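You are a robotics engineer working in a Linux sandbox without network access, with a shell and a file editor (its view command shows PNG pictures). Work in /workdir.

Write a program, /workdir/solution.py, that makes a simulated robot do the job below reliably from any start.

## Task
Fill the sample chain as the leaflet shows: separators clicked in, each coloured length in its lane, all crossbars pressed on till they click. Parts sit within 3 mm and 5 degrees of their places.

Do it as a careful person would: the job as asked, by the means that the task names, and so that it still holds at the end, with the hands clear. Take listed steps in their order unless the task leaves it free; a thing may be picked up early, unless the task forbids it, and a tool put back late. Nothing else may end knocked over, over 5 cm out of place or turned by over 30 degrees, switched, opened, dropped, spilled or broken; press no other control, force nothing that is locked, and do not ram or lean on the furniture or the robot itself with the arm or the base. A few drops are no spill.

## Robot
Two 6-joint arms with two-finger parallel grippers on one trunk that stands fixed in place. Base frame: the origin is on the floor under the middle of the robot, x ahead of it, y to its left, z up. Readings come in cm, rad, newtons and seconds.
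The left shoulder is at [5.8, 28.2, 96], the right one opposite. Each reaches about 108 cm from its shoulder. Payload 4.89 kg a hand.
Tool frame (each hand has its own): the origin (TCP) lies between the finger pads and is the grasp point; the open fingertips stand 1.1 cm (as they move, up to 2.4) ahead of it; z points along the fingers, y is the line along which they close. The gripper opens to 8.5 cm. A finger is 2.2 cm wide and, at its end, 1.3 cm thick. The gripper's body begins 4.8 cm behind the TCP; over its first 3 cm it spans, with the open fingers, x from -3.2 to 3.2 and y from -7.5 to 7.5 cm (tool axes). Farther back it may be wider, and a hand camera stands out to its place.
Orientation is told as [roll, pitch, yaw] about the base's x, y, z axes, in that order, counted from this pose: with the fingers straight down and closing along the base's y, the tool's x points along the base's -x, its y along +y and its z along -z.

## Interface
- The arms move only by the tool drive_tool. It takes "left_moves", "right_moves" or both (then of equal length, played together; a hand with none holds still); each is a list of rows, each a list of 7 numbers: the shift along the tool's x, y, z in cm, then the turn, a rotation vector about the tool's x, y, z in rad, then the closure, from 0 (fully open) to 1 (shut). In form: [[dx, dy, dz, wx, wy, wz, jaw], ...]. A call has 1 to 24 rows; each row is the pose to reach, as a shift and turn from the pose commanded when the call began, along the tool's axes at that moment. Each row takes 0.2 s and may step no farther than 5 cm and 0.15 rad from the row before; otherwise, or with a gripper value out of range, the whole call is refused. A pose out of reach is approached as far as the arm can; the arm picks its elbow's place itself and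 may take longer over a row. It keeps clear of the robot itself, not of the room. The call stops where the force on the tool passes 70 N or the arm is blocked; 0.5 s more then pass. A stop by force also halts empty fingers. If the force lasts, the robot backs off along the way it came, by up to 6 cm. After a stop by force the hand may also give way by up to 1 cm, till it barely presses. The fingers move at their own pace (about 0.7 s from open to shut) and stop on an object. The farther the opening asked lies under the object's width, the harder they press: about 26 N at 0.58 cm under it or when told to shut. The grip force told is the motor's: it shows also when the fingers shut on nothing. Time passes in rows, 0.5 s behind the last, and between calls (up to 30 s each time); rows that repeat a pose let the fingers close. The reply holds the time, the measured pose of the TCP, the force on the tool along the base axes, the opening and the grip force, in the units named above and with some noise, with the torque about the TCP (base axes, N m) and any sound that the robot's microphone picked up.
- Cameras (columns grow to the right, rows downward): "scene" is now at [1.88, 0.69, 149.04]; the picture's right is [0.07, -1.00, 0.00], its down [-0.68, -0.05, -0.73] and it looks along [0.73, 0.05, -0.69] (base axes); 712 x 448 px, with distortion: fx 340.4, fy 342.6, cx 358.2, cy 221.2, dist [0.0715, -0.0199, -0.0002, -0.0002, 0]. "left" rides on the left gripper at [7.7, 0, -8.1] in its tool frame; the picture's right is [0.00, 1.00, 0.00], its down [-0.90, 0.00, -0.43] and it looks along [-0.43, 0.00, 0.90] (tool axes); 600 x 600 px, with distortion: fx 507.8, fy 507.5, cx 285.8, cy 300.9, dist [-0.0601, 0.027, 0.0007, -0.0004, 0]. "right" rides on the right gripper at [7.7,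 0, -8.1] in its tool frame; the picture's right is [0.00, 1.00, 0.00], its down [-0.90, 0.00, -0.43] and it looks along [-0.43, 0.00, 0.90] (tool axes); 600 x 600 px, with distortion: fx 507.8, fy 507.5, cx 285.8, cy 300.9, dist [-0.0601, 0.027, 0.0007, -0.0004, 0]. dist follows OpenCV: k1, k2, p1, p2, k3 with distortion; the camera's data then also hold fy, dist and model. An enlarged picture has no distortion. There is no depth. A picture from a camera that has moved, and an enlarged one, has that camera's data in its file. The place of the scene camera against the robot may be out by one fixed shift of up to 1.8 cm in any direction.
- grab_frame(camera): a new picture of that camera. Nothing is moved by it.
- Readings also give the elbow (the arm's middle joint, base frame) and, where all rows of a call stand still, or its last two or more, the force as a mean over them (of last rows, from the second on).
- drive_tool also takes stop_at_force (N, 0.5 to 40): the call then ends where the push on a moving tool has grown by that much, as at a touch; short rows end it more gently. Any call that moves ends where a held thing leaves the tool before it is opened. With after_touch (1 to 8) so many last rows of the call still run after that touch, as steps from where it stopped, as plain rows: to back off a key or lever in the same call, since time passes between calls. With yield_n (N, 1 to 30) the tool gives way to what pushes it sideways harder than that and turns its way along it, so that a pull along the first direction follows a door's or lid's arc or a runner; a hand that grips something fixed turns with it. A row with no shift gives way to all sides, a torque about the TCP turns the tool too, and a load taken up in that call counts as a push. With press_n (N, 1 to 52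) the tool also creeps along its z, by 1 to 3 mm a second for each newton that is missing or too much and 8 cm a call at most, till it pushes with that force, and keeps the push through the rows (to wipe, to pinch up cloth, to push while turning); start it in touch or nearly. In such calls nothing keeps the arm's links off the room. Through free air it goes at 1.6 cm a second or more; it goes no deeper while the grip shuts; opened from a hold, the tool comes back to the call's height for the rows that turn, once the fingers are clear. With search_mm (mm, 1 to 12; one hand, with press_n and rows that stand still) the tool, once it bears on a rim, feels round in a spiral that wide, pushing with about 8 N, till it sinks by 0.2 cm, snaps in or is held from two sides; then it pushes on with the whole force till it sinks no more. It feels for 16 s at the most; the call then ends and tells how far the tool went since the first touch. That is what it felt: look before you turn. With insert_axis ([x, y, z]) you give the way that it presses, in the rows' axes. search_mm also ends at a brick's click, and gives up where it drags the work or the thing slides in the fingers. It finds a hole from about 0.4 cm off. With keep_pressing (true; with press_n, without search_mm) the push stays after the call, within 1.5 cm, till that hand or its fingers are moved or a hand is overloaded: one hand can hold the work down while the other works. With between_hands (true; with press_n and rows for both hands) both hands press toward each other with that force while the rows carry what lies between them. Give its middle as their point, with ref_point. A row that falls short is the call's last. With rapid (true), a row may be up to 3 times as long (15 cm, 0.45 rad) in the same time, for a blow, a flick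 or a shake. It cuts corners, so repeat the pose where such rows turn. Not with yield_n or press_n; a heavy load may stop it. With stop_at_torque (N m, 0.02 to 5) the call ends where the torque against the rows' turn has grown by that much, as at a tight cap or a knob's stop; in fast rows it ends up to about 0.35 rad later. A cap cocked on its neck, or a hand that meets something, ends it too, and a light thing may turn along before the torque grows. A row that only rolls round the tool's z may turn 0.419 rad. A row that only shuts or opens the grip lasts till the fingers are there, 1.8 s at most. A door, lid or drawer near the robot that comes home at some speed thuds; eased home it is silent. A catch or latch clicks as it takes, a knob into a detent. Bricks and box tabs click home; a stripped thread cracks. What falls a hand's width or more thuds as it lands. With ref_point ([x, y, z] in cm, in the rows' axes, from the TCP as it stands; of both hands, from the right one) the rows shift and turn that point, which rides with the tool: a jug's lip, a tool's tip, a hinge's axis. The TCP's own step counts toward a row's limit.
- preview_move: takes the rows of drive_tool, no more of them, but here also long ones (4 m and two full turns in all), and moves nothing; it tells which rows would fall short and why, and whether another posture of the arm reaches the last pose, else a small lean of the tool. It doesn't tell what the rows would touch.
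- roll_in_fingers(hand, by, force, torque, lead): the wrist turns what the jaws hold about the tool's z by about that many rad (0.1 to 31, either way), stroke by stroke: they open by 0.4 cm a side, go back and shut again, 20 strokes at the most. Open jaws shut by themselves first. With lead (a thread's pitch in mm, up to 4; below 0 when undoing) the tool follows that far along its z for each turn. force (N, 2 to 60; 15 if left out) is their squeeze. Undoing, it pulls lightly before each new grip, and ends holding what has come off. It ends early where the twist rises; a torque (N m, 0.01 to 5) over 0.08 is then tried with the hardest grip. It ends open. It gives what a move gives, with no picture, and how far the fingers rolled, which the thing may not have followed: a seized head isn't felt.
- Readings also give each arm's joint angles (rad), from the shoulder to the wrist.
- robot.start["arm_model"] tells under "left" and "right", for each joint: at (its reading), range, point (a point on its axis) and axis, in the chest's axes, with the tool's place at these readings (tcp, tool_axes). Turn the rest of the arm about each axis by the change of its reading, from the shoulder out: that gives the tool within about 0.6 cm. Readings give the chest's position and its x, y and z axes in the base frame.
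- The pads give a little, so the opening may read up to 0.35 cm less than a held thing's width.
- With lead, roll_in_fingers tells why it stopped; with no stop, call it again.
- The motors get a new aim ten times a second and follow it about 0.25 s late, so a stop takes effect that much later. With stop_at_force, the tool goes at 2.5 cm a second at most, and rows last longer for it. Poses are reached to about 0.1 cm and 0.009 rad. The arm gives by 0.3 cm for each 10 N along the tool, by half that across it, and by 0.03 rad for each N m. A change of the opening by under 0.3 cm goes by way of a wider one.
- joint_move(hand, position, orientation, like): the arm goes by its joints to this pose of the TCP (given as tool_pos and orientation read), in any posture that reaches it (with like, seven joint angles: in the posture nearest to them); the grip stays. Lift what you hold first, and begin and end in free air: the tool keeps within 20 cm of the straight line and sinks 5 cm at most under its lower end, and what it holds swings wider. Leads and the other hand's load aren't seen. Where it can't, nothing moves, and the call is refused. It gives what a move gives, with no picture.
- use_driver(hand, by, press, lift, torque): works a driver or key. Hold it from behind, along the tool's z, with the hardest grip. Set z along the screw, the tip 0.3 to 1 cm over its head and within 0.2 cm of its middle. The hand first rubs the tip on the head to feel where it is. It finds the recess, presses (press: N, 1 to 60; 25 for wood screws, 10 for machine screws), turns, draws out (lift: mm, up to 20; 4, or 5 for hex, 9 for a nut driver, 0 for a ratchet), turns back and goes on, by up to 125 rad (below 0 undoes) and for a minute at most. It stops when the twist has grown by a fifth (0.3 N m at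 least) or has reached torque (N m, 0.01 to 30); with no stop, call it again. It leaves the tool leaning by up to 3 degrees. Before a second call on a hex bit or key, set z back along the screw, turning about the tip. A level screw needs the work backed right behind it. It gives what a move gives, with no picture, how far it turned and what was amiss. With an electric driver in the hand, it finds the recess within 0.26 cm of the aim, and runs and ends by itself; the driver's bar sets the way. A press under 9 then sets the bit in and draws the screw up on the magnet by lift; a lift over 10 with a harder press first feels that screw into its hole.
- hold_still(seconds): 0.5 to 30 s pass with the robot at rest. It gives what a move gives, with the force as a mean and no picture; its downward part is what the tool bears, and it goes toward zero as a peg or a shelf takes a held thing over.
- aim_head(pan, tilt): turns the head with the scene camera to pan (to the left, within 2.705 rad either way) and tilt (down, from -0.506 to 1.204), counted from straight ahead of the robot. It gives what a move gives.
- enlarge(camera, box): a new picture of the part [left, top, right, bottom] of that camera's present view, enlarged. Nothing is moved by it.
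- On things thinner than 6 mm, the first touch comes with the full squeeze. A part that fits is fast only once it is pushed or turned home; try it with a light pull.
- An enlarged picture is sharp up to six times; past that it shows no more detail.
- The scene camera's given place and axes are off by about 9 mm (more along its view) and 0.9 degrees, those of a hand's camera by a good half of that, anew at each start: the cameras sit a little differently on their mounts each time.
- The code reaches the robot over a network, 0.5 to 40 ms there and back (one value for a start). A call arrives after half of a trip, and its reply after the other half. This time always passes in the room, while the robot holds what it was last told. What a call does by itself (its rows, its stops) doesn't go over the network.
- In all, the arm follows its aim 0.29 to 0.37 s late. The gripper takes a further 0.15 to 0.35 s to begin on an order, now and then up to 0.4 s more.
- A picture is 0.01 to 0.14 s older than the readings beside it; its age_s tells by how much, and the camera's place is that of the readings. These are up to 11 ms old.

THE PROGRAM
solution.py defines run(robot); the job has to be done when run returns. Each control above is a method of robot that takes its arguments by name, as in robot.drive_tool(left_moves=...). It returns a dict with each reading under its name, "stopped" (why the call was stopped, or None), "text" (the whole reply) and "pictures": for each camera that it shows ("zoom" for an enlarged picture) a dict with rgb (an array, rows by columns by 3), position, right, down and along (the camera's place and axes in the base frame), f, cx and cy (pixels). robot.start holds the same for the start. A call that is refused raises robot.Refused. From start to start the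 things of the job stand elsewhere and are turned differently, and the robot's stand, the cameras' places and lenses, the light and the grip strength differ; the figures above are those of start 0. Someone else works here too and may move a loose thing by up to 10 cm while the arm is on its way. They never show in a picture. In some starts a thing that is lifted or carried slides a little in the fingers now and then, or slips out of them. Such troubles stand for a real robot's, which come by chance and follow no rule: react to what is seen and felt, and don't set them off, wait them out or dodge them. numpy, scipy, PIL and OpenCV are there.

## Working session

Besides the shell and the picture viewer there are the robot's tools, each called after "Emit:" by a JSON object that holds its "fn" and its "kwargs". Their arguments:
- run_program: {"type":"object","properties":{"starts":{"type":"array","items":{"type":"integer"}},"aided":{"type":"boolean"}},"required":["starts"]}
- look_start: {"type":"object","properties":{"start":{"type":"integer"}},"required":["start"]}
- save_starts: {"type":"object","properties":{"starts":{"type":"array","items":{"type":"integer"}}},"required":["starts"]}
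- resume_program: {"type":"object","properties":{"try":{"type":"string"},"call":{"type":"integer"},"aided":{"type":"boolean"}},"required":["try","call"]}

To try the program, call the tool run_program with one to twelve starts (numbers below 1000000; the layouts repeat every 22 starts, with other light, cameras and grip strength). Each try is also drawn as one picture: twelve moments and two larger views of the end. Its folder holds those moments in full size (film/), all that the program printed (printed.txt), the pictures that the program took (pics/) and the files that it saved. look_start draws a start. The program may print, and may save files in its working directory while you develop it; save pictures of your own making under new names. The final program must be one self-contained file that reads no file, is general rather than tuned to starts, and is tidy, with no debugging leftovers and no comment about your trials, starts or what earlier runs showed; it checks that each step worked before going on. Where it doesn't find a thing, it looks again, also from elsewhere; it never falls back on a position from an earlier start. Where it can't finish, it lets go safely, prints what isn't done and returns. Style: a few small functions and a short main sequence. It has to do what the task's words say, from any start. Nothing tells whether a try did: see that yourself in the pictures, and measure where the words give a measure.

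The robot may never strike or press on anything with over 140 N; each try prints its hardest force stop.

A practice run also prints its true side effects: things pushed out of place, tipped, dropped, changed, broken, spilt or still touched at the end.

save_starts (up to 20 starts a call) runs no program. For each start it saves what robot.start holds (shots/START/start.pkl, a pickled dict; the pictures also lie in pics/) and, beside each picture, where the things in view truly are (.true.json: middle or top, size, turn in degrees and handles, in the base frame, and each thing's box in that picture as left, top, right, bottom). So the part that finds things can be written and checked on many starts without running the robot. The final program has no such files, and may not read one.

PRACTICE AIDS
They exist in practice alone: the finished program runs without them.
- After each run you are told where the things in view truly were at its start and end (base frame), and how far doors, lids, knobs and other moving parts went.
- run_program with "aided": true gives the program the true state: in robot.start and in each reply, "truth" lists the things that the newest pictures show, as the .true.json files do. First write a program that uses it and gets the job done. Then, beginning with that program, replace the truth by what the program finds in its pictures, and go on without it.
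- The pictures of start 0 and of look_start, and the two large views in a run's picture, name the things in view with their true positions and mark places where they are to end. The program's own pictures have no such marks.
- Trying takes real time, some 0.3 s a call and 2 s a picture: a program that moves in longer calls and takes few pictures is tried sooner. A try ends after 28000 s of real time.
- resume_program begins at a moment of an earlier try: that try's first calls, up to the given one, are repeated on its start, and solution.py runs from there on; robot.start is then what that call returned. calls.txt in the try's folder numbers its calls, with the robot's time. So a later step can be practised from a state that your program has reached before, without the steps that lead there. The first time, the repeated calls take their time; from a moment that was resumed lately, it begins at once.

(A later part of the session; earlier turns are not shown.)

```bash
cd /workdir; ls; wc -l src/*.py; cat src/a_core.py src/b_things.py
```

```text
dev
pics
runs
shots
solution.py
src
start0
tmp
   96 src/a_core.py
  180 src/b_things.py
  217 src/c_pictures.py
  183 src/d_arms.py
   91 src/e_chain.py
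  127 src/f_parts.py
  118 src/g_plan.py
  133 src/h_bench.py
  286 src/i_actions.py
   57 src/z_main.py
 1488 total
"""Fill the sample chain: six separators, four coloured lengths, five crossbars.

Lengths are in cm. All poses are 4 x 4 matrices in the chain's frame: origin on the bench
under the chain's middle, x across the chain (away from the robot), y along it, z up.
"""
import contextlib
import functools
import itertools
from collections import namedtuple
from dataclasses import dataclass

import cv2
import numpy as np
from scipy.optimize import least_squares
from scipy.spatial.distance import cdist
from scipy.spatial.transform import Rotation

X, Y, Z = np.eye(3)
BENCH_HEIGHT = 74.0
FINGERS_DOWN = np.diag([-1.0, 1.0, -1.0, 1.0])
FULL_OPENING = 8.5
SAFE_Z = 6.5

FLOOR_Z, WALL_Z = 1.6, 5.0
LINKS = (-11.2, -5.6, 0.0, 5.6, 11.2)
SCREWS = np.array([[sx * x, sy * y, z] for x, y, z in ((6.9, 11.2, 2.5), (6.8, 17.3, 1.5))
                   for sx in (-1, 1) for sy in (-1, 1)])


class Failed(Exception):
    """A step did not work."""


# ---------------------------------------------------------------- geometry

def unit(v):
    return np.asarray(v, float) / (np.linalg.norm(v, axis=-1, keepdims=True) + 1e-12)


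def dot(a, b):
    return np.sum(a * b, axis=-1)


def pose(place=(0, 0, 0), axes=np.eye(3)):
    result = np.zeros(np.broadcast_shapes(np.shape(place)[:-1], np.shape(axes)[:-2]) + (4, 4))
    result[..., :3, :3], result[..., :3, 3], result[..., 3, 3] = axes, place, 1
    return result


def slide(direction, by=1.0):
    return pose(np.multiply.outer(by, direction))


def spin(axis, by=1.0):
    return pose(axes=Rotation.from_rotvec(np.multiply.outer(by, axis)).as_matrix())


def step(six):
    """The pose of a shift and a rotation vector."""
    return slide(six[:3]) @ spin(six[3:])


def step_of(p):
    return np.r_[p[:3, 3], Rotation.from_matrix(p[:3, :3]).as_rotvec()]


def angle_between(a, b):
    return np.arccos(np.clip((np.sum(a[..., :3, :3] * b[..., :3, :3], axis=(-1, -2)) - 1) / 2, -1, 1))


inverse = np.linalg.inv


def apply(p, points):
    """The points moved by a pose, or by each of many poses."""
    return np.asarray(points, float) @ np.swapaxes(p[..., :3, :3], -1, -2) + (p[:, None] if p.ndim > 2 else p)[..., :3, 3]


def lifted(p, by):
    return slide(Z, by) @ p


def span(low, high, spacing):
    return np.linspace(low, high, int(np.ceil(abs(high - low) / spacing - 1e-6)) + 1)


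def lattice(*values):
    return np.stack(np.meshgrid(*values, indexing="ij"), -1).reshape(-1, len(values)).astype(float)


def plane(xs, ys, z):
    return lattice(xs, ys, [z]).reshape(len(xs), len(ys), 3)


CAMERA = slide([7.7, 0.0, -8.1]) @ spin(Y, -0.447) @ spin(Z, np.pi / 2)
EITHER_WAY = spin(Z, [0, np.pi])


# ---------------------------------------------------------------- the things on the bench

def boxes(*sizes):
    """Boxes given as (middle x, middle y, length in x, length in y, bottom, top)."""
    return np.array([[[x - a / 2, y - b / 2, low], [x + a / 2, y + b / 2, high]] for x, y, a, b, low, high in sizes])


def skin(shape, spacing):
    """Points all over the boxes' faces."""
    grids = [(lattice(*(span(a, b, spacing) for a, b in box.T)), box) for box in shape]
    return np.vstack([grid[np.isclose(grid[:, None], box).any((1, 2))] for grid, box in grids])


@dataclass(eq=False)
class Kind:
    """The form and colour of a thing. Its first boxes make its body; a part has depths at which it is gripped."""
    name: str
    colour: str
    shape: np.ndarray
    depths: tuple = ()
    round: bool = False
    body: int = 1

    @property
    def size(self):
        return np.ptp(self.shape[:self.body], axis=(0, 1))

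    @property
    def middle(self):
        return self.shape[:self.body, 0].min(0) + self.size / 2

    @property
    def rest(self):
        """The height of its origin when it stands on the bench."""
        return -self.shape[:, 0, 2].min()

    def points(self):
        return skin(self.shape, 0.4)

    def core(self):
        """Points well within its body."""
        return self.middle + self.size * lattice(*(span(-0.35, 0.35, 0.5 / s) for s in self.size))

    def edges(self):
        """Points on the edges of its body, each with its direction and its two faces' normals."""
        found = []
        for box, a, first, second in itertools.product(self.shape[:self.body], range(3), (-1, 1), (-1, 1)):
            half, (along, b, c) = np.ptp(box, axis=0) / 2, np.roll(np.eye(3), -a, axis=0)
            for share in span(-1, 1, max(0.06, 0.15 / half[a]))[1:-1]:
                found.append((box.mean(0) + half * (share * along + first * b + second * c), along, first * b, second * c))
        return np.swapaxes(found, 0, 1)


@dataclass(eq=False)
class Thing:
    kind: Kind
    at: np.ndarray
    measured: bool = False
    dragged: int = 0

    @property
    def place(self):
        return self.at[:3, 3]

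    @property
    def middle(self):
        return apply(self.at, self.kind.middle)

    @property
    def points(self):
        return apply(self.at, self.kind.points)

    @property
    def width(self):
        """Its size along y, the line along which the fingers close if it is in the tool's frame."""
        return round(self.kind.size[abs(self.at[1, :3]).argmax()], 1)

    def lies_like(self, other):
        return self.kind is other.kind and cdist(self.points[::7], other.points).min(1).max() < 0.5


CHAIN = Kind("chain", "dark", boxes(*[(side * 5.4, 0, 0.8, 32, 1.0, WALL_Z) for side in (-1, 1)],
                                    *[(0, link, 10, 2.4, 1.0, FLOOR_Z) for link in LINKS]))
PLATE = Kind("plate", "pale", boxes((0, 0, 15.8, 36.8, 0, 1.0), *[(x, y, 0.9, 0.9, 1.0, z) for x, y, z in SCREWS],
                                    *[(x, y, 2.2, 2.4, 1.0, 2.0) for x, y, z in SCREWS[:4]]))
BACKDROP = Kind("leaflet and bins", "pale", boxes((48, 0, 29, 54, 0, 3), (49, 0, 27, 54, 3, 8), (50, 0, 24, 150, 0, 12),
                                                  (50, 0, 24, 54, 12, 17), (52, 0, 20, 54, 17, 34)))
SOCKETS = lattice([-4.5, 0, 4.5], [-2.8, 2.8], [3.3])
STAND = Kind("stand", "blue", boxes((0, 0, 14, 11, -0.6, 0), *[(x, y, 1.3, 2.4, 0, 0.6) for x, y, _ in SOCKETS]))
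TRAY = Kind("tray", "yellow", boxes((0, 0, 22.4, 10, -0.4, 0), *[(0, y, 22.4, 0.8, 0, 1.4) for y in (-3.2, 3.2)]))
RACK = Kind("rack", "yellow", boxes((0, 0, 24.4, 14.4, -0.4, 0), *[(x, 0, 2.2, 14.4, 0, 1.7) for x in (-11.1, 11.1)]))
SEPARATOR = Kind("separator", "pale", boxes((0, 0, 0.4, 2.0, -2.5, 0), (0, 0, 0.7, 2.2, -2.7, -2.5),
                                            (0, 0, 0.4, 1.4, -3.2, -2.7)),
                 (1.6, 1.2, 0.9, 0.7, 0.55, 0.45, 0.35, 0.27), body=3)
BAR = Kind("crossbar", "dark", boxes((0, 0, 11.6, 2.0, -0.6, 0), *[(x, 0, 0.36, 1.4, -1.3, -0.6) for x in (-4.8, 4.8)]),
           (0.9, 0.75, 0.6, 0.5, 0.4))

SLOTS = [slide([x, y, 4.3]) for y in (-5.6, 5.6) for x in (2.6, 0, -2.6)]
NOTCHES = [slide([0, link, WALL_Z]) for link in (-5.6, 5.6, 0.0, 11.2, -11.2)]
LANES = {Kind(f"{colour} length", colour, boxes((0, 0, 34, 2 * r, -r, r)), (r + 0.55, r + 0.35), round=True):
         slide([x, 0, FLOOR_Z + r]) @ spin(Z, np.pi / 2)
         for colour, r, x in (("blue", 0.6, -1.3), ("grey", 0.7, 1.3), ("orange", 0.8, -3.9), ("green", 0.6, 3.9))}
SEATS = [(SEPARATOR, slot) for slot in SLOTS] + list(LANES.items()) + [(BAR, notch) for notch in NOTCHES]
FIXED = [Thing(kind, np.eye(4)) for kind in (CHAIN, PLATE)]


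def upper_face(thing):
    """The frame, within the thing's own, of the face of its body that looks up, and the body's half size in it."""
    turns = np.vstack([spin(Y, np.arange(4) * np.pi / 2), spin(X, [-np.pi / 2, np.pi / 2])])
    turn = turns[(thing.at @ turns)[:, 2, 2].argmax()]
    half = abs(thing.kind.size @ turn[:3, :3]) / 2
    return slide(thing.kind.middle) @ turn @ slide(Z, half[2]), half


def upright(thing):
    return thing.at[2, 2] > 0.7


def on_edge(thing):
    return thing.kind is BAR and abs(thing.at[2, 1]) > 0.65


def fingertip(opening):
    """How far the fingertips stand ahead of the TCP."""
    return np.sqrt(5.75 ** 2 - (opening / 2 - 0.57) ** 2) - 3.33


@functools.cache
def hand(opening):
    """The gripper as a kind of thing, in the tool's frame."""
    tip, half = fingertip(opening), opening / 2
    fingers = [(0, side * (half + 0.65), 2.2, 1.3, tip - 3.9, tip) for side in (-1, 1)]
    knuckles = [(0, side * (half + 2.55), 2.6, 2.5, tip - 4.5, tip - min(2.45 + opening / 4, 3.25)) for side in (-1, 1)]
    links = [(0, side * (half + 1.55), 3.6, 3.1, tip - 6.0, tip - 3.7) for side in (-1, 1)]
    links += [(0, side * (4.3 + opening / 6.25), 4, 4, -7.5, -3.4) for side in (-1, 1)]
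    body = [(0, 0, 6.4, 9, -7.5, -4.8), (-0.8, 0, 9.4, 9, -12, -7.5), (7.8, 0, 4.2, 2.8, -12, -7.4)]
    kind = Kind("hand", "dark", boxes(*fingers, *knuckles, *links, *body))
    kind.points = np.vstack([skin(kind.shape[:2], 0.45), skin(kind.shape[2:6], 0.9), skin(kind.shape[6:] + [[-0.4], [0.4]], 1.2)])
    return kind


class Relief:
    """The height of whatever stands on the bench, cell by cell."""

    CELL, CORNER = 0.1, np.array([-20.0, -72.0])

    def __init__(self, things):
        self.heights, self.widened = np.zeros((640, 1440), np.float32), {}
        for thing in things:
            for box in thing.kind.shape:
                self.add(box, thing.at, thing.kind.round)

    def add(self, box, at, rounded):
        cells = np.ix_(*(np.arange(c.min(), c.max() + 1) for c in self.cells(apply(at, lattice(*box.T)))))
        along_x, along_y, upward, origin = inverse(at)[:3].T[..., None, None]
        ground = origin + sum(way * (corner + self.CELL * c) for way, corner, c in zip((along_x, along_y), self.CORNER, cells))
        crossings = (box[..., None, None] - ground) / (upward + 1e-9)
        bottom, top = crossings.min(0).max(0), crossings.max(0).min(0)
        sunk = box[1, 1] - np.sqrt(np.maximum(box[1, 1] ** 2 - ground[1] ** 2, 0)) if rounded else 0
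        self.heights[cells] = np.maximum(self.heights[cells], (top - sunk) * (bottom < top))

    def cells(self, points):
        return tuple(np.clip((points[..., k] - self.CORNER[k]) / self.CELL + 0.5, 0, size - 1).astype(int)
                     for k, size in enumerate(self.heights.shape))

    def gap(self, points, margin):
        """How far the points stay above everything within the margin of them; with a margin, the backdrop counts too."""
        size = 2 * int(round(margin / self.CELL)) + 1
        if size not in self.widened:
            heights = np.maximum(self.heights, KEEP_OUT.heights) if margin else self.heights
            self.widened[size] = cv2.dilate(heights, np.ones((size, size), np.uint8))
        return (points[..., 2] - self.widened[size][self.cells(points)]).min(-1)


KEEP_OUT = Relief([Thing(BACKDROP, np.eye(4))])
```

```bash
cd /workdir; cat src/c_pictures.py src/d_arms.py
```

```text
# ---------------------------------------------------------------- pictures

HUES = {"orange": (20, 11), "yellow": (46, 14), "green": (120, 40), "blue": (218, 25)}


def ramp(values, zero, one):
    return np.clip((values - zero) / (one - zero), 0, 1).astype(np.float32)


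def likeness(picture, colour):
    """1 where the picture has this colour, 0 where it hasn't."""
    hue, saturation, value = cv2.split(cv2.cvtColor(picture, cv2.COLOR_RGB2HSV))
    if colour in HUES:
        middle, width = HUES[colour]
        return ramp(abs(hue - middle), width * 1.2, width * 0.8) * ramp(saturation, 0.3, 0.45) * ramp(value, 0.1, 0.2)
    plain = ramp(saturation * value, 0.24, 0.14)
    if colour == "dark":
        return plain * ramp(value, 0.62, 0.46)
    return plain * ramp(value, 0.08, 0.2) * (ramp(value, 0.8, 0.66) if colour == "grey" else 1)


class View:
    """An undistorted picture with the pose of its camera, and the hand if that shows in it."""

    def __init__(self, picture, eye, own=()):
        rgb = np.float32(picture["rgb"])
        self.grey = rgb.mean(2)
        self.colours = cv2.GaussianBlur(rgb, (0, 0), 0.8) / (np.percentile(rgb.max(2), 80) * eye.tint)
        self.f, self.centre = picture["f"], np.array([picture["cx"], picture["cy"]])
        axes = np.column_stack([picture["right"], picture["down"], picture["along"]])
        self.told = pose(picture["position"], Rotation.from_matrix(axes).as_matrix())
        self.eye, self.own, self.likenesses = eye, list(own), {}

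    @property
    def pose(self):
        return inverse(self.eye.chain) @ self.told @ self.eye.mount

    def project(self, points):
        q = apply(inverse(self.pose), points)
        return q[..., :2] / np.maximum(q[..., 2:], 1e-3) * self.f + self.centre

    def scale(self, points):
        """Pixels per cm at these points."""
        return self.f / np.linalg.norm(points - self.pose[:3, 3], axis=-1)

    def sample(self, image, points, outside=0.0):
        uv = self.project(points).astype(np.float32)
        flat = uv.reshape(-1, 2)
        flat = np.resize(flat, (-(-len(flat) // 512), 512, 2))
        got = cv2.remap(image, flat, None, cv2.INTER_LINEAR, borderValue=(outside,) * 4)
        count = uv.size // 2
        return got.reshape((-1,) + image.shape[2:])[:count].reshape(uv.shape[:-1] + image.shape[2:])

    def likeness(self, colour):
        if colour not in self.likenesses:
            self.likenesses[colour] = likeness(self.colours, colour)
        return self.likenesses[colour]

    def clear_of(self, things, points, colour=None):
        """1 where the picture shows neither the hand, nor things of that colour, nor any that may hide the points."""
        mask, back = np.ones_like(self.grey), inverse(self.pose)
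        for thing in [*things, *self.own]:
            sight = apply(inverse(thing.at), np.vstack([points, self.pose[:3, 3]]))
            for box in thing.kind.shape:
                behind = (sight < box[0]).all(0).any() or (sight > box[1]).all(0).any()
                corners = apply(thing.at, lattice(*(box + np.array([[-1], [1]]) * (0 if thing.kind.round else 0.2)).T))
                if apply(back, corners)[:, 2].min() > 1 and (thing.kind.colour == colour or not behind):
                    cv2.fillConvexPoly(mask, cv2.convexHull(np.int32(np.rint(self.project(corners)))), 0)
        return mask


class Eye:
    """A camera, with what has been learnt about its mount, its colour cast and the chain's place."""

    def __init__(self, robot, name, chain):
        self.robot, self.name, self.chain, self.mount = robot, name, chain, np.eye(4)
        self.lens, self.tint = robot.start["pictures"][name], np.ones(3, np.float32)

    def picture(self, told=None, points=None, own=()):
        """The whole view, or the part that holds the points (seen from the camera pose told)."""
        size = np.array(self.lens["rgb"].shape[1::-1], float)
        low, high = np.zeros(2), size
        if points is not None:
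            q = apply(inverse(inverse(self.chain) @ told @ self.mount), points)
            uv = q[:, :2] / np.maximum(q[:, 2:], 1.0) * self.lens["f"] + [self.lens["cx"], self.lens["cy"]]
            half = size / 2 * np.clip((np.ptp(uv, axis=0) / size).max(), 1 / 6, 1)
            middle = np.clip((uv.min(0) + uv.max(0)) / 2, half, size - half)
            low, high = middle - half, middle + half
        reply = self.robot.enlarge(camera=self.name, box=[int(round(c)) for c in (*low, *high)])
        return View(reply["pictures"]["zoom"], self, own)

    def balance(self, view):
        """Take the colour cast from the bare bench."""
        bench = view.colours[(view.likeness("pale") > 0.9) & (view.colours.max(2) > 0.75)]
        tint = np.median(bench, axis=0) * self.tint if len(bench) else self.tint
        self.tint = tint / tint.max()


def locate(kind, views, height, known=(), area=((-14, 33), (-66, 66))):
    """Yield the likeliest flat-lying poses of such a thing at that height, each with its score up to 1."""
    half = kind.size[:2] / 2
    cell = 0.3 if half[1] < 2 else 0.5
    rim = int(np.hypot(*half + 1.5) / cell)
    grid = plane(*(np.arange(a - rim * cell, b + rim * cell, cell) for a, b in area), height)
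    masks = [view.clear_of(known, lattice(*area, [height + 0.1]), kind.colour) for view in views]
    seen = sum(view.sample(mask, grid) for view, mask in zip(views, masks))
    alike = sum(view.sample(mask * view.likeness(kind.colour), grid) for view, mask in zip(views, masks))
    alike, unlike = np.array([alike, seen - alike]) / np.maximum(seen, 1)
    offsets, grid = plane(*[np.arange(-rim, rim + 1) * cell] * 2, 0), grid[rim:-rim, rim:-rim]
    best, yaws = np.zeros((2, *grid.shape[:2]), np.float32)
    for yaw in np.arange(0, np.pi, min(0.08, 0.5 / half[0])):
        outside = (abs(apply(spin(Z, -yaw), offsets)[..., :2]) - half).max(-1)
        inner, around = ramp(outside, 0, -cell), np.float32((outside > 0.5) & (outside < 1.3))
        score = (cv2.matchTemplate(alike, inner / inner.sum() - around / around.sum(), cv2.TM_CCORR)
                 - cv2.matchTemplate(unlike, inner / inner.sum() / 2, cv2.TM_CCORR))
        yaws[score > best] = yaw
        best = np.maximum(best, score)
    while best.max() > 0:
        cell = np.unravel_index(best.argmax(), best.shape)
        at = slide(grid[cell]) @ spin(Z, float(yaws[cell]))
        yield float(best[cell]), at
        best[(abs(apply(inverse(at), grid)[..., :2]) < half + [1.5, 1.0]).all(-1)] = 0


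def ground_plan(view, place):
    """Points of the bench round that place, and the picture's brightness at them."""
    grid = place + plane(span(-22, 22, 0.1), span(-22, 22, 0.1), 1.2)
    return grid, view.sample(view.colours.mean(2), grid, 1.0) + 0.1


def changes(view, place, before, explained):
    """Yield where a separator may have come since the earlier ground plan of this view, each with its score."""
    (grid, now), near = ground_plan(view, place), np.ones((3, 3), np.uint8)
    now *= 128 / np.float32(cv2.medianBlur(np.uint8(np.clip(128.5 * now / before, 32, 255)), 71))
    change = ramp(np.maximum(now - cv2.dilate(before, near), cv2.erode(before, near) - now), 0.03, 0.09)
    mask = view.sample(view.clear_of(explained, place + lattice([-40, 40], [-40, 40], [-1])), grid) * (grid[..., 0] > -15)
    score = cv2.GaussianBlur(change * cv2.erode(mask, near, iterations=4), (0, 0), 10)
    while score.max() > 0:
        cell = np.unravel_index(score.argmax(), score.shape)
        yield 2 * float(score[cell]), slide(grid[cell] - SEPARATOR.middle)
        score[np.linalg.norm(grid - grid[cell], axis=-1) < 3.0] = 0


def outline(kind, camera):
    """Points on the edges that the camera sees (all in the thing's frame), their normals, and which are contour."""
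    if kind.round:
        length, radius, _ = kind.shape[0, 1]
        facing = unit(camera * [0, 1, 1])
        across = np.cross(facing, X)
        sides = lattice(span(-length, length, 0.5), [-radius, radius], [0])
        ends = lattice([-length, length], span(-0.25, 0.25, 0.05) * radius, [radius])
        ends[:, 2] *= np.sign(length - np.sign(ends[:, 0]) * camera[0])
        points = np.vstack([sides, ends]) @ [X, across, facing]
        tangents = np.repeat([X, across], [len(sides), len(ends)], axis=0)
        outward, faces = points * [0, 1, 1], np.ones(len(points))
        outward[len(sides):] = points[len(sides):] * X
    else:
        points, tangents, first, second = kind.edges
        outward, faces = first + second, sum(dot(face, camera - points) > 0 for face in (first, second))
    normals = unit(np.cross(tangents, points - camera))
    normals *= np.sign(dot(normals, outward))[:, None]
    return points[faces > 0], normals[faces > 0], faces[faces > 0] == 1


def edges_near(thing, view, reach, mask):
    """For each point of the outline: how far outward the picture has an edge, and how clear that is."""
    points, normals, contour = outline(thing.kind, apply(inverse(thing.at), view.pose[:3, 3]))
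    used = (view.sample(mask, apply(thing.at, points)) > 0.9) & (contour | (reach < 0.25))
    points, normals, contour = points[used], normals[used], contour[used]
    if not used.any():
        return points, normals, np.zeros(0), np.zeros(0), np.zeros(0)
    offsets = np.linspace(-reach, reach, 31)
    pixel = max(1.2 / float(view.scale(thing.place)), reach / 20)

    def along(image, by):
        return view.sample(image, apply(thing.at, points[:, None] + (offsets[:, None] + by) * normals[:, None]))

    strength = np.linalg.norm(along(view.colours, pixel) - along(view.colours, -pixel), axis=-1)
    strength *= along(mask, 2 * pixel) * along(mask, -2 * pixel)
    if thing.kind.colour != "pale":
        inner, outer = (along(view.likeness(thing.kind.colour), side * pixel) for side in (-2.5, 2.5))
        strength *= np.where(contour[:, None], np.clip(inner - outer, 0.2, 1), inner * outer)
    best = (strength * np.exp(-(offsets / reach) ** 2)).argmax(1)
    peak = strength * (abs(np.arange(31) - best[:, None]) <= 2)
    trust = np.where(normals @ thing.at[2, :3] < -0.25, 0.2, 1)
    return points, normals, peak ** 2 @ offsets / (dot(peak, peak) + 1e-9), ramp(peak.max(1), 0.02, 0.12), trust


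def coloured_share(thing, views, masks):
    """How much of the thing's place in the pictures has its colour; one picture may be left out for its glare."""
    core = apply(thing.at, thing.kind.core)
    shown = np.array([view.sample(mask, core) for view, mask in zip(views, masks)])
    alike = shown * [view.sample(view.likeness(thing.kind.colour), core) for view in views]
    return np.max((alike.sum() - np.r_[0, alike.sum(1)]) / (shown.sum() - np.r_[0, shown.sum(1)] + 1))


def fit(thing, views, freedom, reach=1.0, others=()):
    """Move the thing till its outline lies on edges in the pictures; returns the share that does.

    The columns of freedom are the steps, in the thing's frame, by which it may well be off.
    """
    start = thing.at
    masks = [view.clear_of(others, thing.points * [1, 1, 0] + Z * thing.points[:, 2].max()) for view in views]
    finest = max(0.12, 2.5 / min(float(view.scale(thing.place)) for view in views))
    for reach in np.maximum(reach * np.array([1, 1, 0.6, 0.35, 0.22, 0.15, 0]), finest):
        found = [edges_near(thing, view, reach, mask) for view, mask in zip(views, masks)]
        points, normals, gaps, clear, trust = map(np.concatenate, zip(*found))
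        rows, change = np.hstack([normals, np.cross(points, normals)]), np.zeros(6)
        prior = reach ** 2 * inverse(freedom @ freedom.T)
        for _ in range(5):
            weighted = rows.T * clear * trust / (1 + (4 * (gaps - rows @ change) / reach) ** 2)
            change = np.linalg.solve(weighted @ rows + prior, weighted @ gaps - prior @ step_of(inverse(start) @ thing.at))
        thing.at = thing.at @ step(change)
    support = (clear * trust) @ (abs(gaps - rows @ change) < finest / 2) / max(trust.sum(), 30)
    return float(support * ramp(coloured_share(thing, views, masks), 0.4, 0.8))


# ---------------------------------------------------------------- arms

def aimed(target, distance, heading, slant, roll=0.0):
    """The tool pose whose camera faces the target along the heading, slanted from straight down."""
    camera = slide(target) @ spin(Z, heading) @ spin(Y, -slant) @ FINGERS_DOWN @ spin(Z, np.pi / 2 + roll)
    return camera @ slide(Z, -distance) @ inverse(CAMERA)


def backed(tool, by):
    """The tool drawn back from a grip: as nearly upward as the fingers' plane allows."""
    return slide(unit(Z - tool[2, 1] * tool[:3, 1]), by) @ tool


class Arm:
    """One arm with its gripper and its camera."""

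    OFFSET, WRIST, HAND, REACH = 13.4, 10.0, 24.2, 80.8

    def __init__(self, robot, name, chain, readings, tried):
        self.robot, self.name, self.readings, self.tried = robot, name, readings, tried
        self.side = 1 if name == "left" else -1
        self.eye = Eye(robot, name, chain)
        self.opening, self.load = FULL_OPENING, None
        self.foot = np.add(robot.start["chest position"], [6.0, 42.0 * self.side, 0.0])

    def reading(self, key):
        return np.array(self.readings[f"{self.name}_{key}"], float)

    @property
    def pose(self):
        turned = pose(self.reading("tool_pos"), Rotation.from_euler("xyz", self.reading("orientation")).as_matrix())
        return inverse(self.eye.chain) @ turned @ FINGERS_DOWN

    @property
    def base(self):
        return apply(inverse(self.eye.chain), self.foot)

    def wrist(self, place, z):
        """How far the arm is stretched, and the tool's x axis at zero roll of the wrist."""
        centre = place - self.HAND * z - self.base
        aside = np.arcsin(np.minimum(1.0, self.OFFSET / np.hypot(centre[..., 0], centre[..., 1])))
        heading = np.arctan2(centre[..., 1], centre[..., 0]) + self.side * aside
        ahead = np.stack([np.cos(heading), np.sin(heading), 0 * heading], -1)
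        link = unit(np.cross(z, np.cross(Z, ahead)))
        joint = centre - self.WRIST * link
        return np.hypot(dot(joint, ahead), joint[..., 2]), -link

    def posture(self, tool):
        stretch, x = self.wrist(tool[..., :3, 3], tool[..., :3, 2])
        return stretch, np.arctan2(dot(x, tool[..., :3, 1]), dot(x, tool[..., :3, 0]))

    def strain(self, tool):
        """How awkward the pose is for the arm; inf if it is out of reach."""
        stretch, roll = self.posture(tool)
        lean = np.arccos(np.clip(-tool[..., 2, 2], -1, 1))
        cost = 3 * lean ** 2 + 0.15 * np.maximum(stretch - self.REACH + 4, 0) + 0.03 * roll ** 2
        return np.where((stretch > 35) & (stretch < self.REACH) & (abs(roll) < 2.9) & (lean < 1.2), cost, np.inf)

    def between(self, a, b, share):
        """The pose on the way from a to b, with the wrist kept within its range."""
        place = a[:3, 3] + share * (b[:3, 3] - a[:3, 3])
        if angle_between(a, b) < 0.5 and abs(self.posture(a)[1] - self.posture(b)[1]) < 1.5:
            return pose(place, (a @ spin(step_of(inverse(a) @ b)[3:], share))[:3, :3])
        z = unit(a[:3, 2] + share * (b[:3, 2] - a[:3, 2]))
        roll = (1 - share) * self.posture(a)[1] + share * self.posture(b)[1]
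        x = apply(spin(z, -roll), self.wrist(place, z)[1])
        return pose(place, np.column_stack([x, np.cross(z, x), z]))

    def path(self, a, b, pace):
        """Poses from a to b in steps that a row may take."""
        least = max(np.linalg.norm(b[:3, 3] - a[:3, 3]) / pace, angle_between(a, b) / 0.12, 1)
        for count in itertools.count(int(np.ceil(least))):
            poses = np.array([self.between(a, b, k / count) for k in range(count + 1)])
            if angle_between(poses[1:], poses[:-1]).max() < 0.12:
                return list(poses[1:])

    def drive(self, poses, **options):
        """Play the poses as rows; returns why the arm stopped, if it did."""
        start = inverse(self.pose)
        rows = [[*step_of(start @ p).tolist(), 1 - self.opening / FULL_OPENING] for p in poses]
        self.readings.update(heard=None)
        try:
            self.readings.update(self.robot.drive_tool(**{f"{self.name}_moves": rows}, **options))
        except self.robot.Refused as refusal:
            raise Failed(f"a move was refused: {refusal}") from None
        lost = self.load and ("left the tool" in (self.readings["stopped"] or "") or not self.holds(self.load))
        if lost and not self.clicked:
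            name, self.load = self.load.kind.name, None
            raise Failed(f"the {name} slipped out")
        return self.readings["stopped"]

    @property
    def clicked(self):
        return "snap" in str(self.readings["heard"])

    def holds(self, load):
        return -0.5 < self.reading("grip_width") - load.width < 0.2 and self.reading("grip_force") > 2.5

    def take(self, kind, at):
        """Note that the part at that pose sits midway between the fingers."""
        held = inverse(self.pose) @ at
        self.load = Thing(kind, slide(Y, -apply(held, kind.middle)[1]) @ held)

    def grip(self, kind, at, gently=False):
        """Shut the fingers on the part; gently where the pads get so little of it that they would ride over it."""
        part = Thing(kind, inverse(self.pose) @ at)
        for opening in (part.width - 0.28, part.width - 0.48) if gently else (0.0,):
            self.set_fingers(opening)
            if self.holds(part):
                return self.take(kind, at)
        raise Failed(f"the fingers missed the {kind.name}")

    def reluctance(self, tools):
        """The cost of doing once more what has come to nothing at these places."""
        return 3.0 * sum(np.linalg.norm(tools[:, :3, 3] - place, axis=1) < 1.0 for place in self.tried)

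    def move(self, *goals, pace=4.0, **options):
        """Go through the goals in turn; returns why the arm stopped, if it did."""
        poses = [self.pose]
        for goal in goals:
            poses += self.path(poses[-1], goal, pace)
        for chunk in np.array_split(np.array(poses[1:]), -(-(len(poses) - 1) // 20)):
            if self.drive(chunk, **options):
                return self.readings["stopped"]
        return None

    def short_of(self, goal):
        return np.linalg.norm(self.pose[:3, 3] - goal[:3, 3])

    def settle(self, goal):
        """Take out what a long move leaves over."""
        for _ in range(3):
            if self.short_of(goal) > 0.035 or angle_between(self.pose, goal) > 0.006:
                self.move(goal)

    def reach_to(self, goal, slack=0.1):
        """Go there gently; nothing may be in the way before the last bit."""
        if self.move(goal, pace=0.5, stop_at_force=4) and self.short_of(goal) > slack:
            raise Failed("something is in the hand's way")

    def set_fingers(self, opening):
        self.opening = opening
        self.drive([self.pose] * 2)

    def raised(self, tool):
        """The pose, lifted as far as hand and load need to pass over everything."""
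        points = hand(self.load.width if self.load else self.opening).points
        points = np.vstack([points, self.load.points]) if self.load else points
        return lifted(tool, max(0.0, SAFE_Z - apply(tool, points)[:, 2].min()))

    def rise(self):
        start = lifted(self.pose, 2.0) if self.load else backed(self.pose, 2.0)
        self.move(start, self.raised(start), pace=1.2)

    def go(self, goal):
        """Travel to the goal, or to right above it if it lies low."""
        start = self.raised(self.pose)
        way = [self.raised(p) for p in self.path(start, self.raised(goal), 3.6)]
        if self.move(start, *way, way[-1]) or self.short_of(way[-1]) > 2.0:
            raise Failed(f"the {self.name} arm did not get there")

    def park(self):
        rest = inverse(self.eye.chain) @ slide(self.foot + [42, 20 * self.side, 8]) @ FINGERS_DOWN
        if self.short_of(rest) > 2.0:
            self.go(rest)

    def look(self, points=None):
        own = Thing(hand(round(float(self.reading("grip_width")), 1)), self.pose)
        return self.eye.picture(self.eye.chain @ self.pose @ CAMERA, points, [own])

    def look_at(self, target, sight, distance, relief, width=40):
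        """A picture of the target from as near that direction as the arm can come."""
        self.opening = FULL_OPENING
        tools = aimed(target, distance, *lattice(span(0, 6.0, 0.26), span(0, 0.9, 0.15), span(0, 5.8, 0.52)).T)
        cost = (8 * np.linalg.norm((tools @ CAMERA)[:, :3, 2] - sight, axis=1) + self.strain(tools)
                + 0.4 * abs(self.posture(tools)[1] - self.posture(self.pose)[1]))
        for tool in tools[np.argsort(cost)[:np.isfinite(cost).sum()]]:
            if relief.gap(apply(tool, hand(FULL_OPENING).points), 1.5) > 2.0:
                self.go(tool)
                return self.look(target + lattice(*[(-width / 2, width / 2)] * 2, [0]))
        raise Failed(f"the {self.name} camera can't see that place")
```

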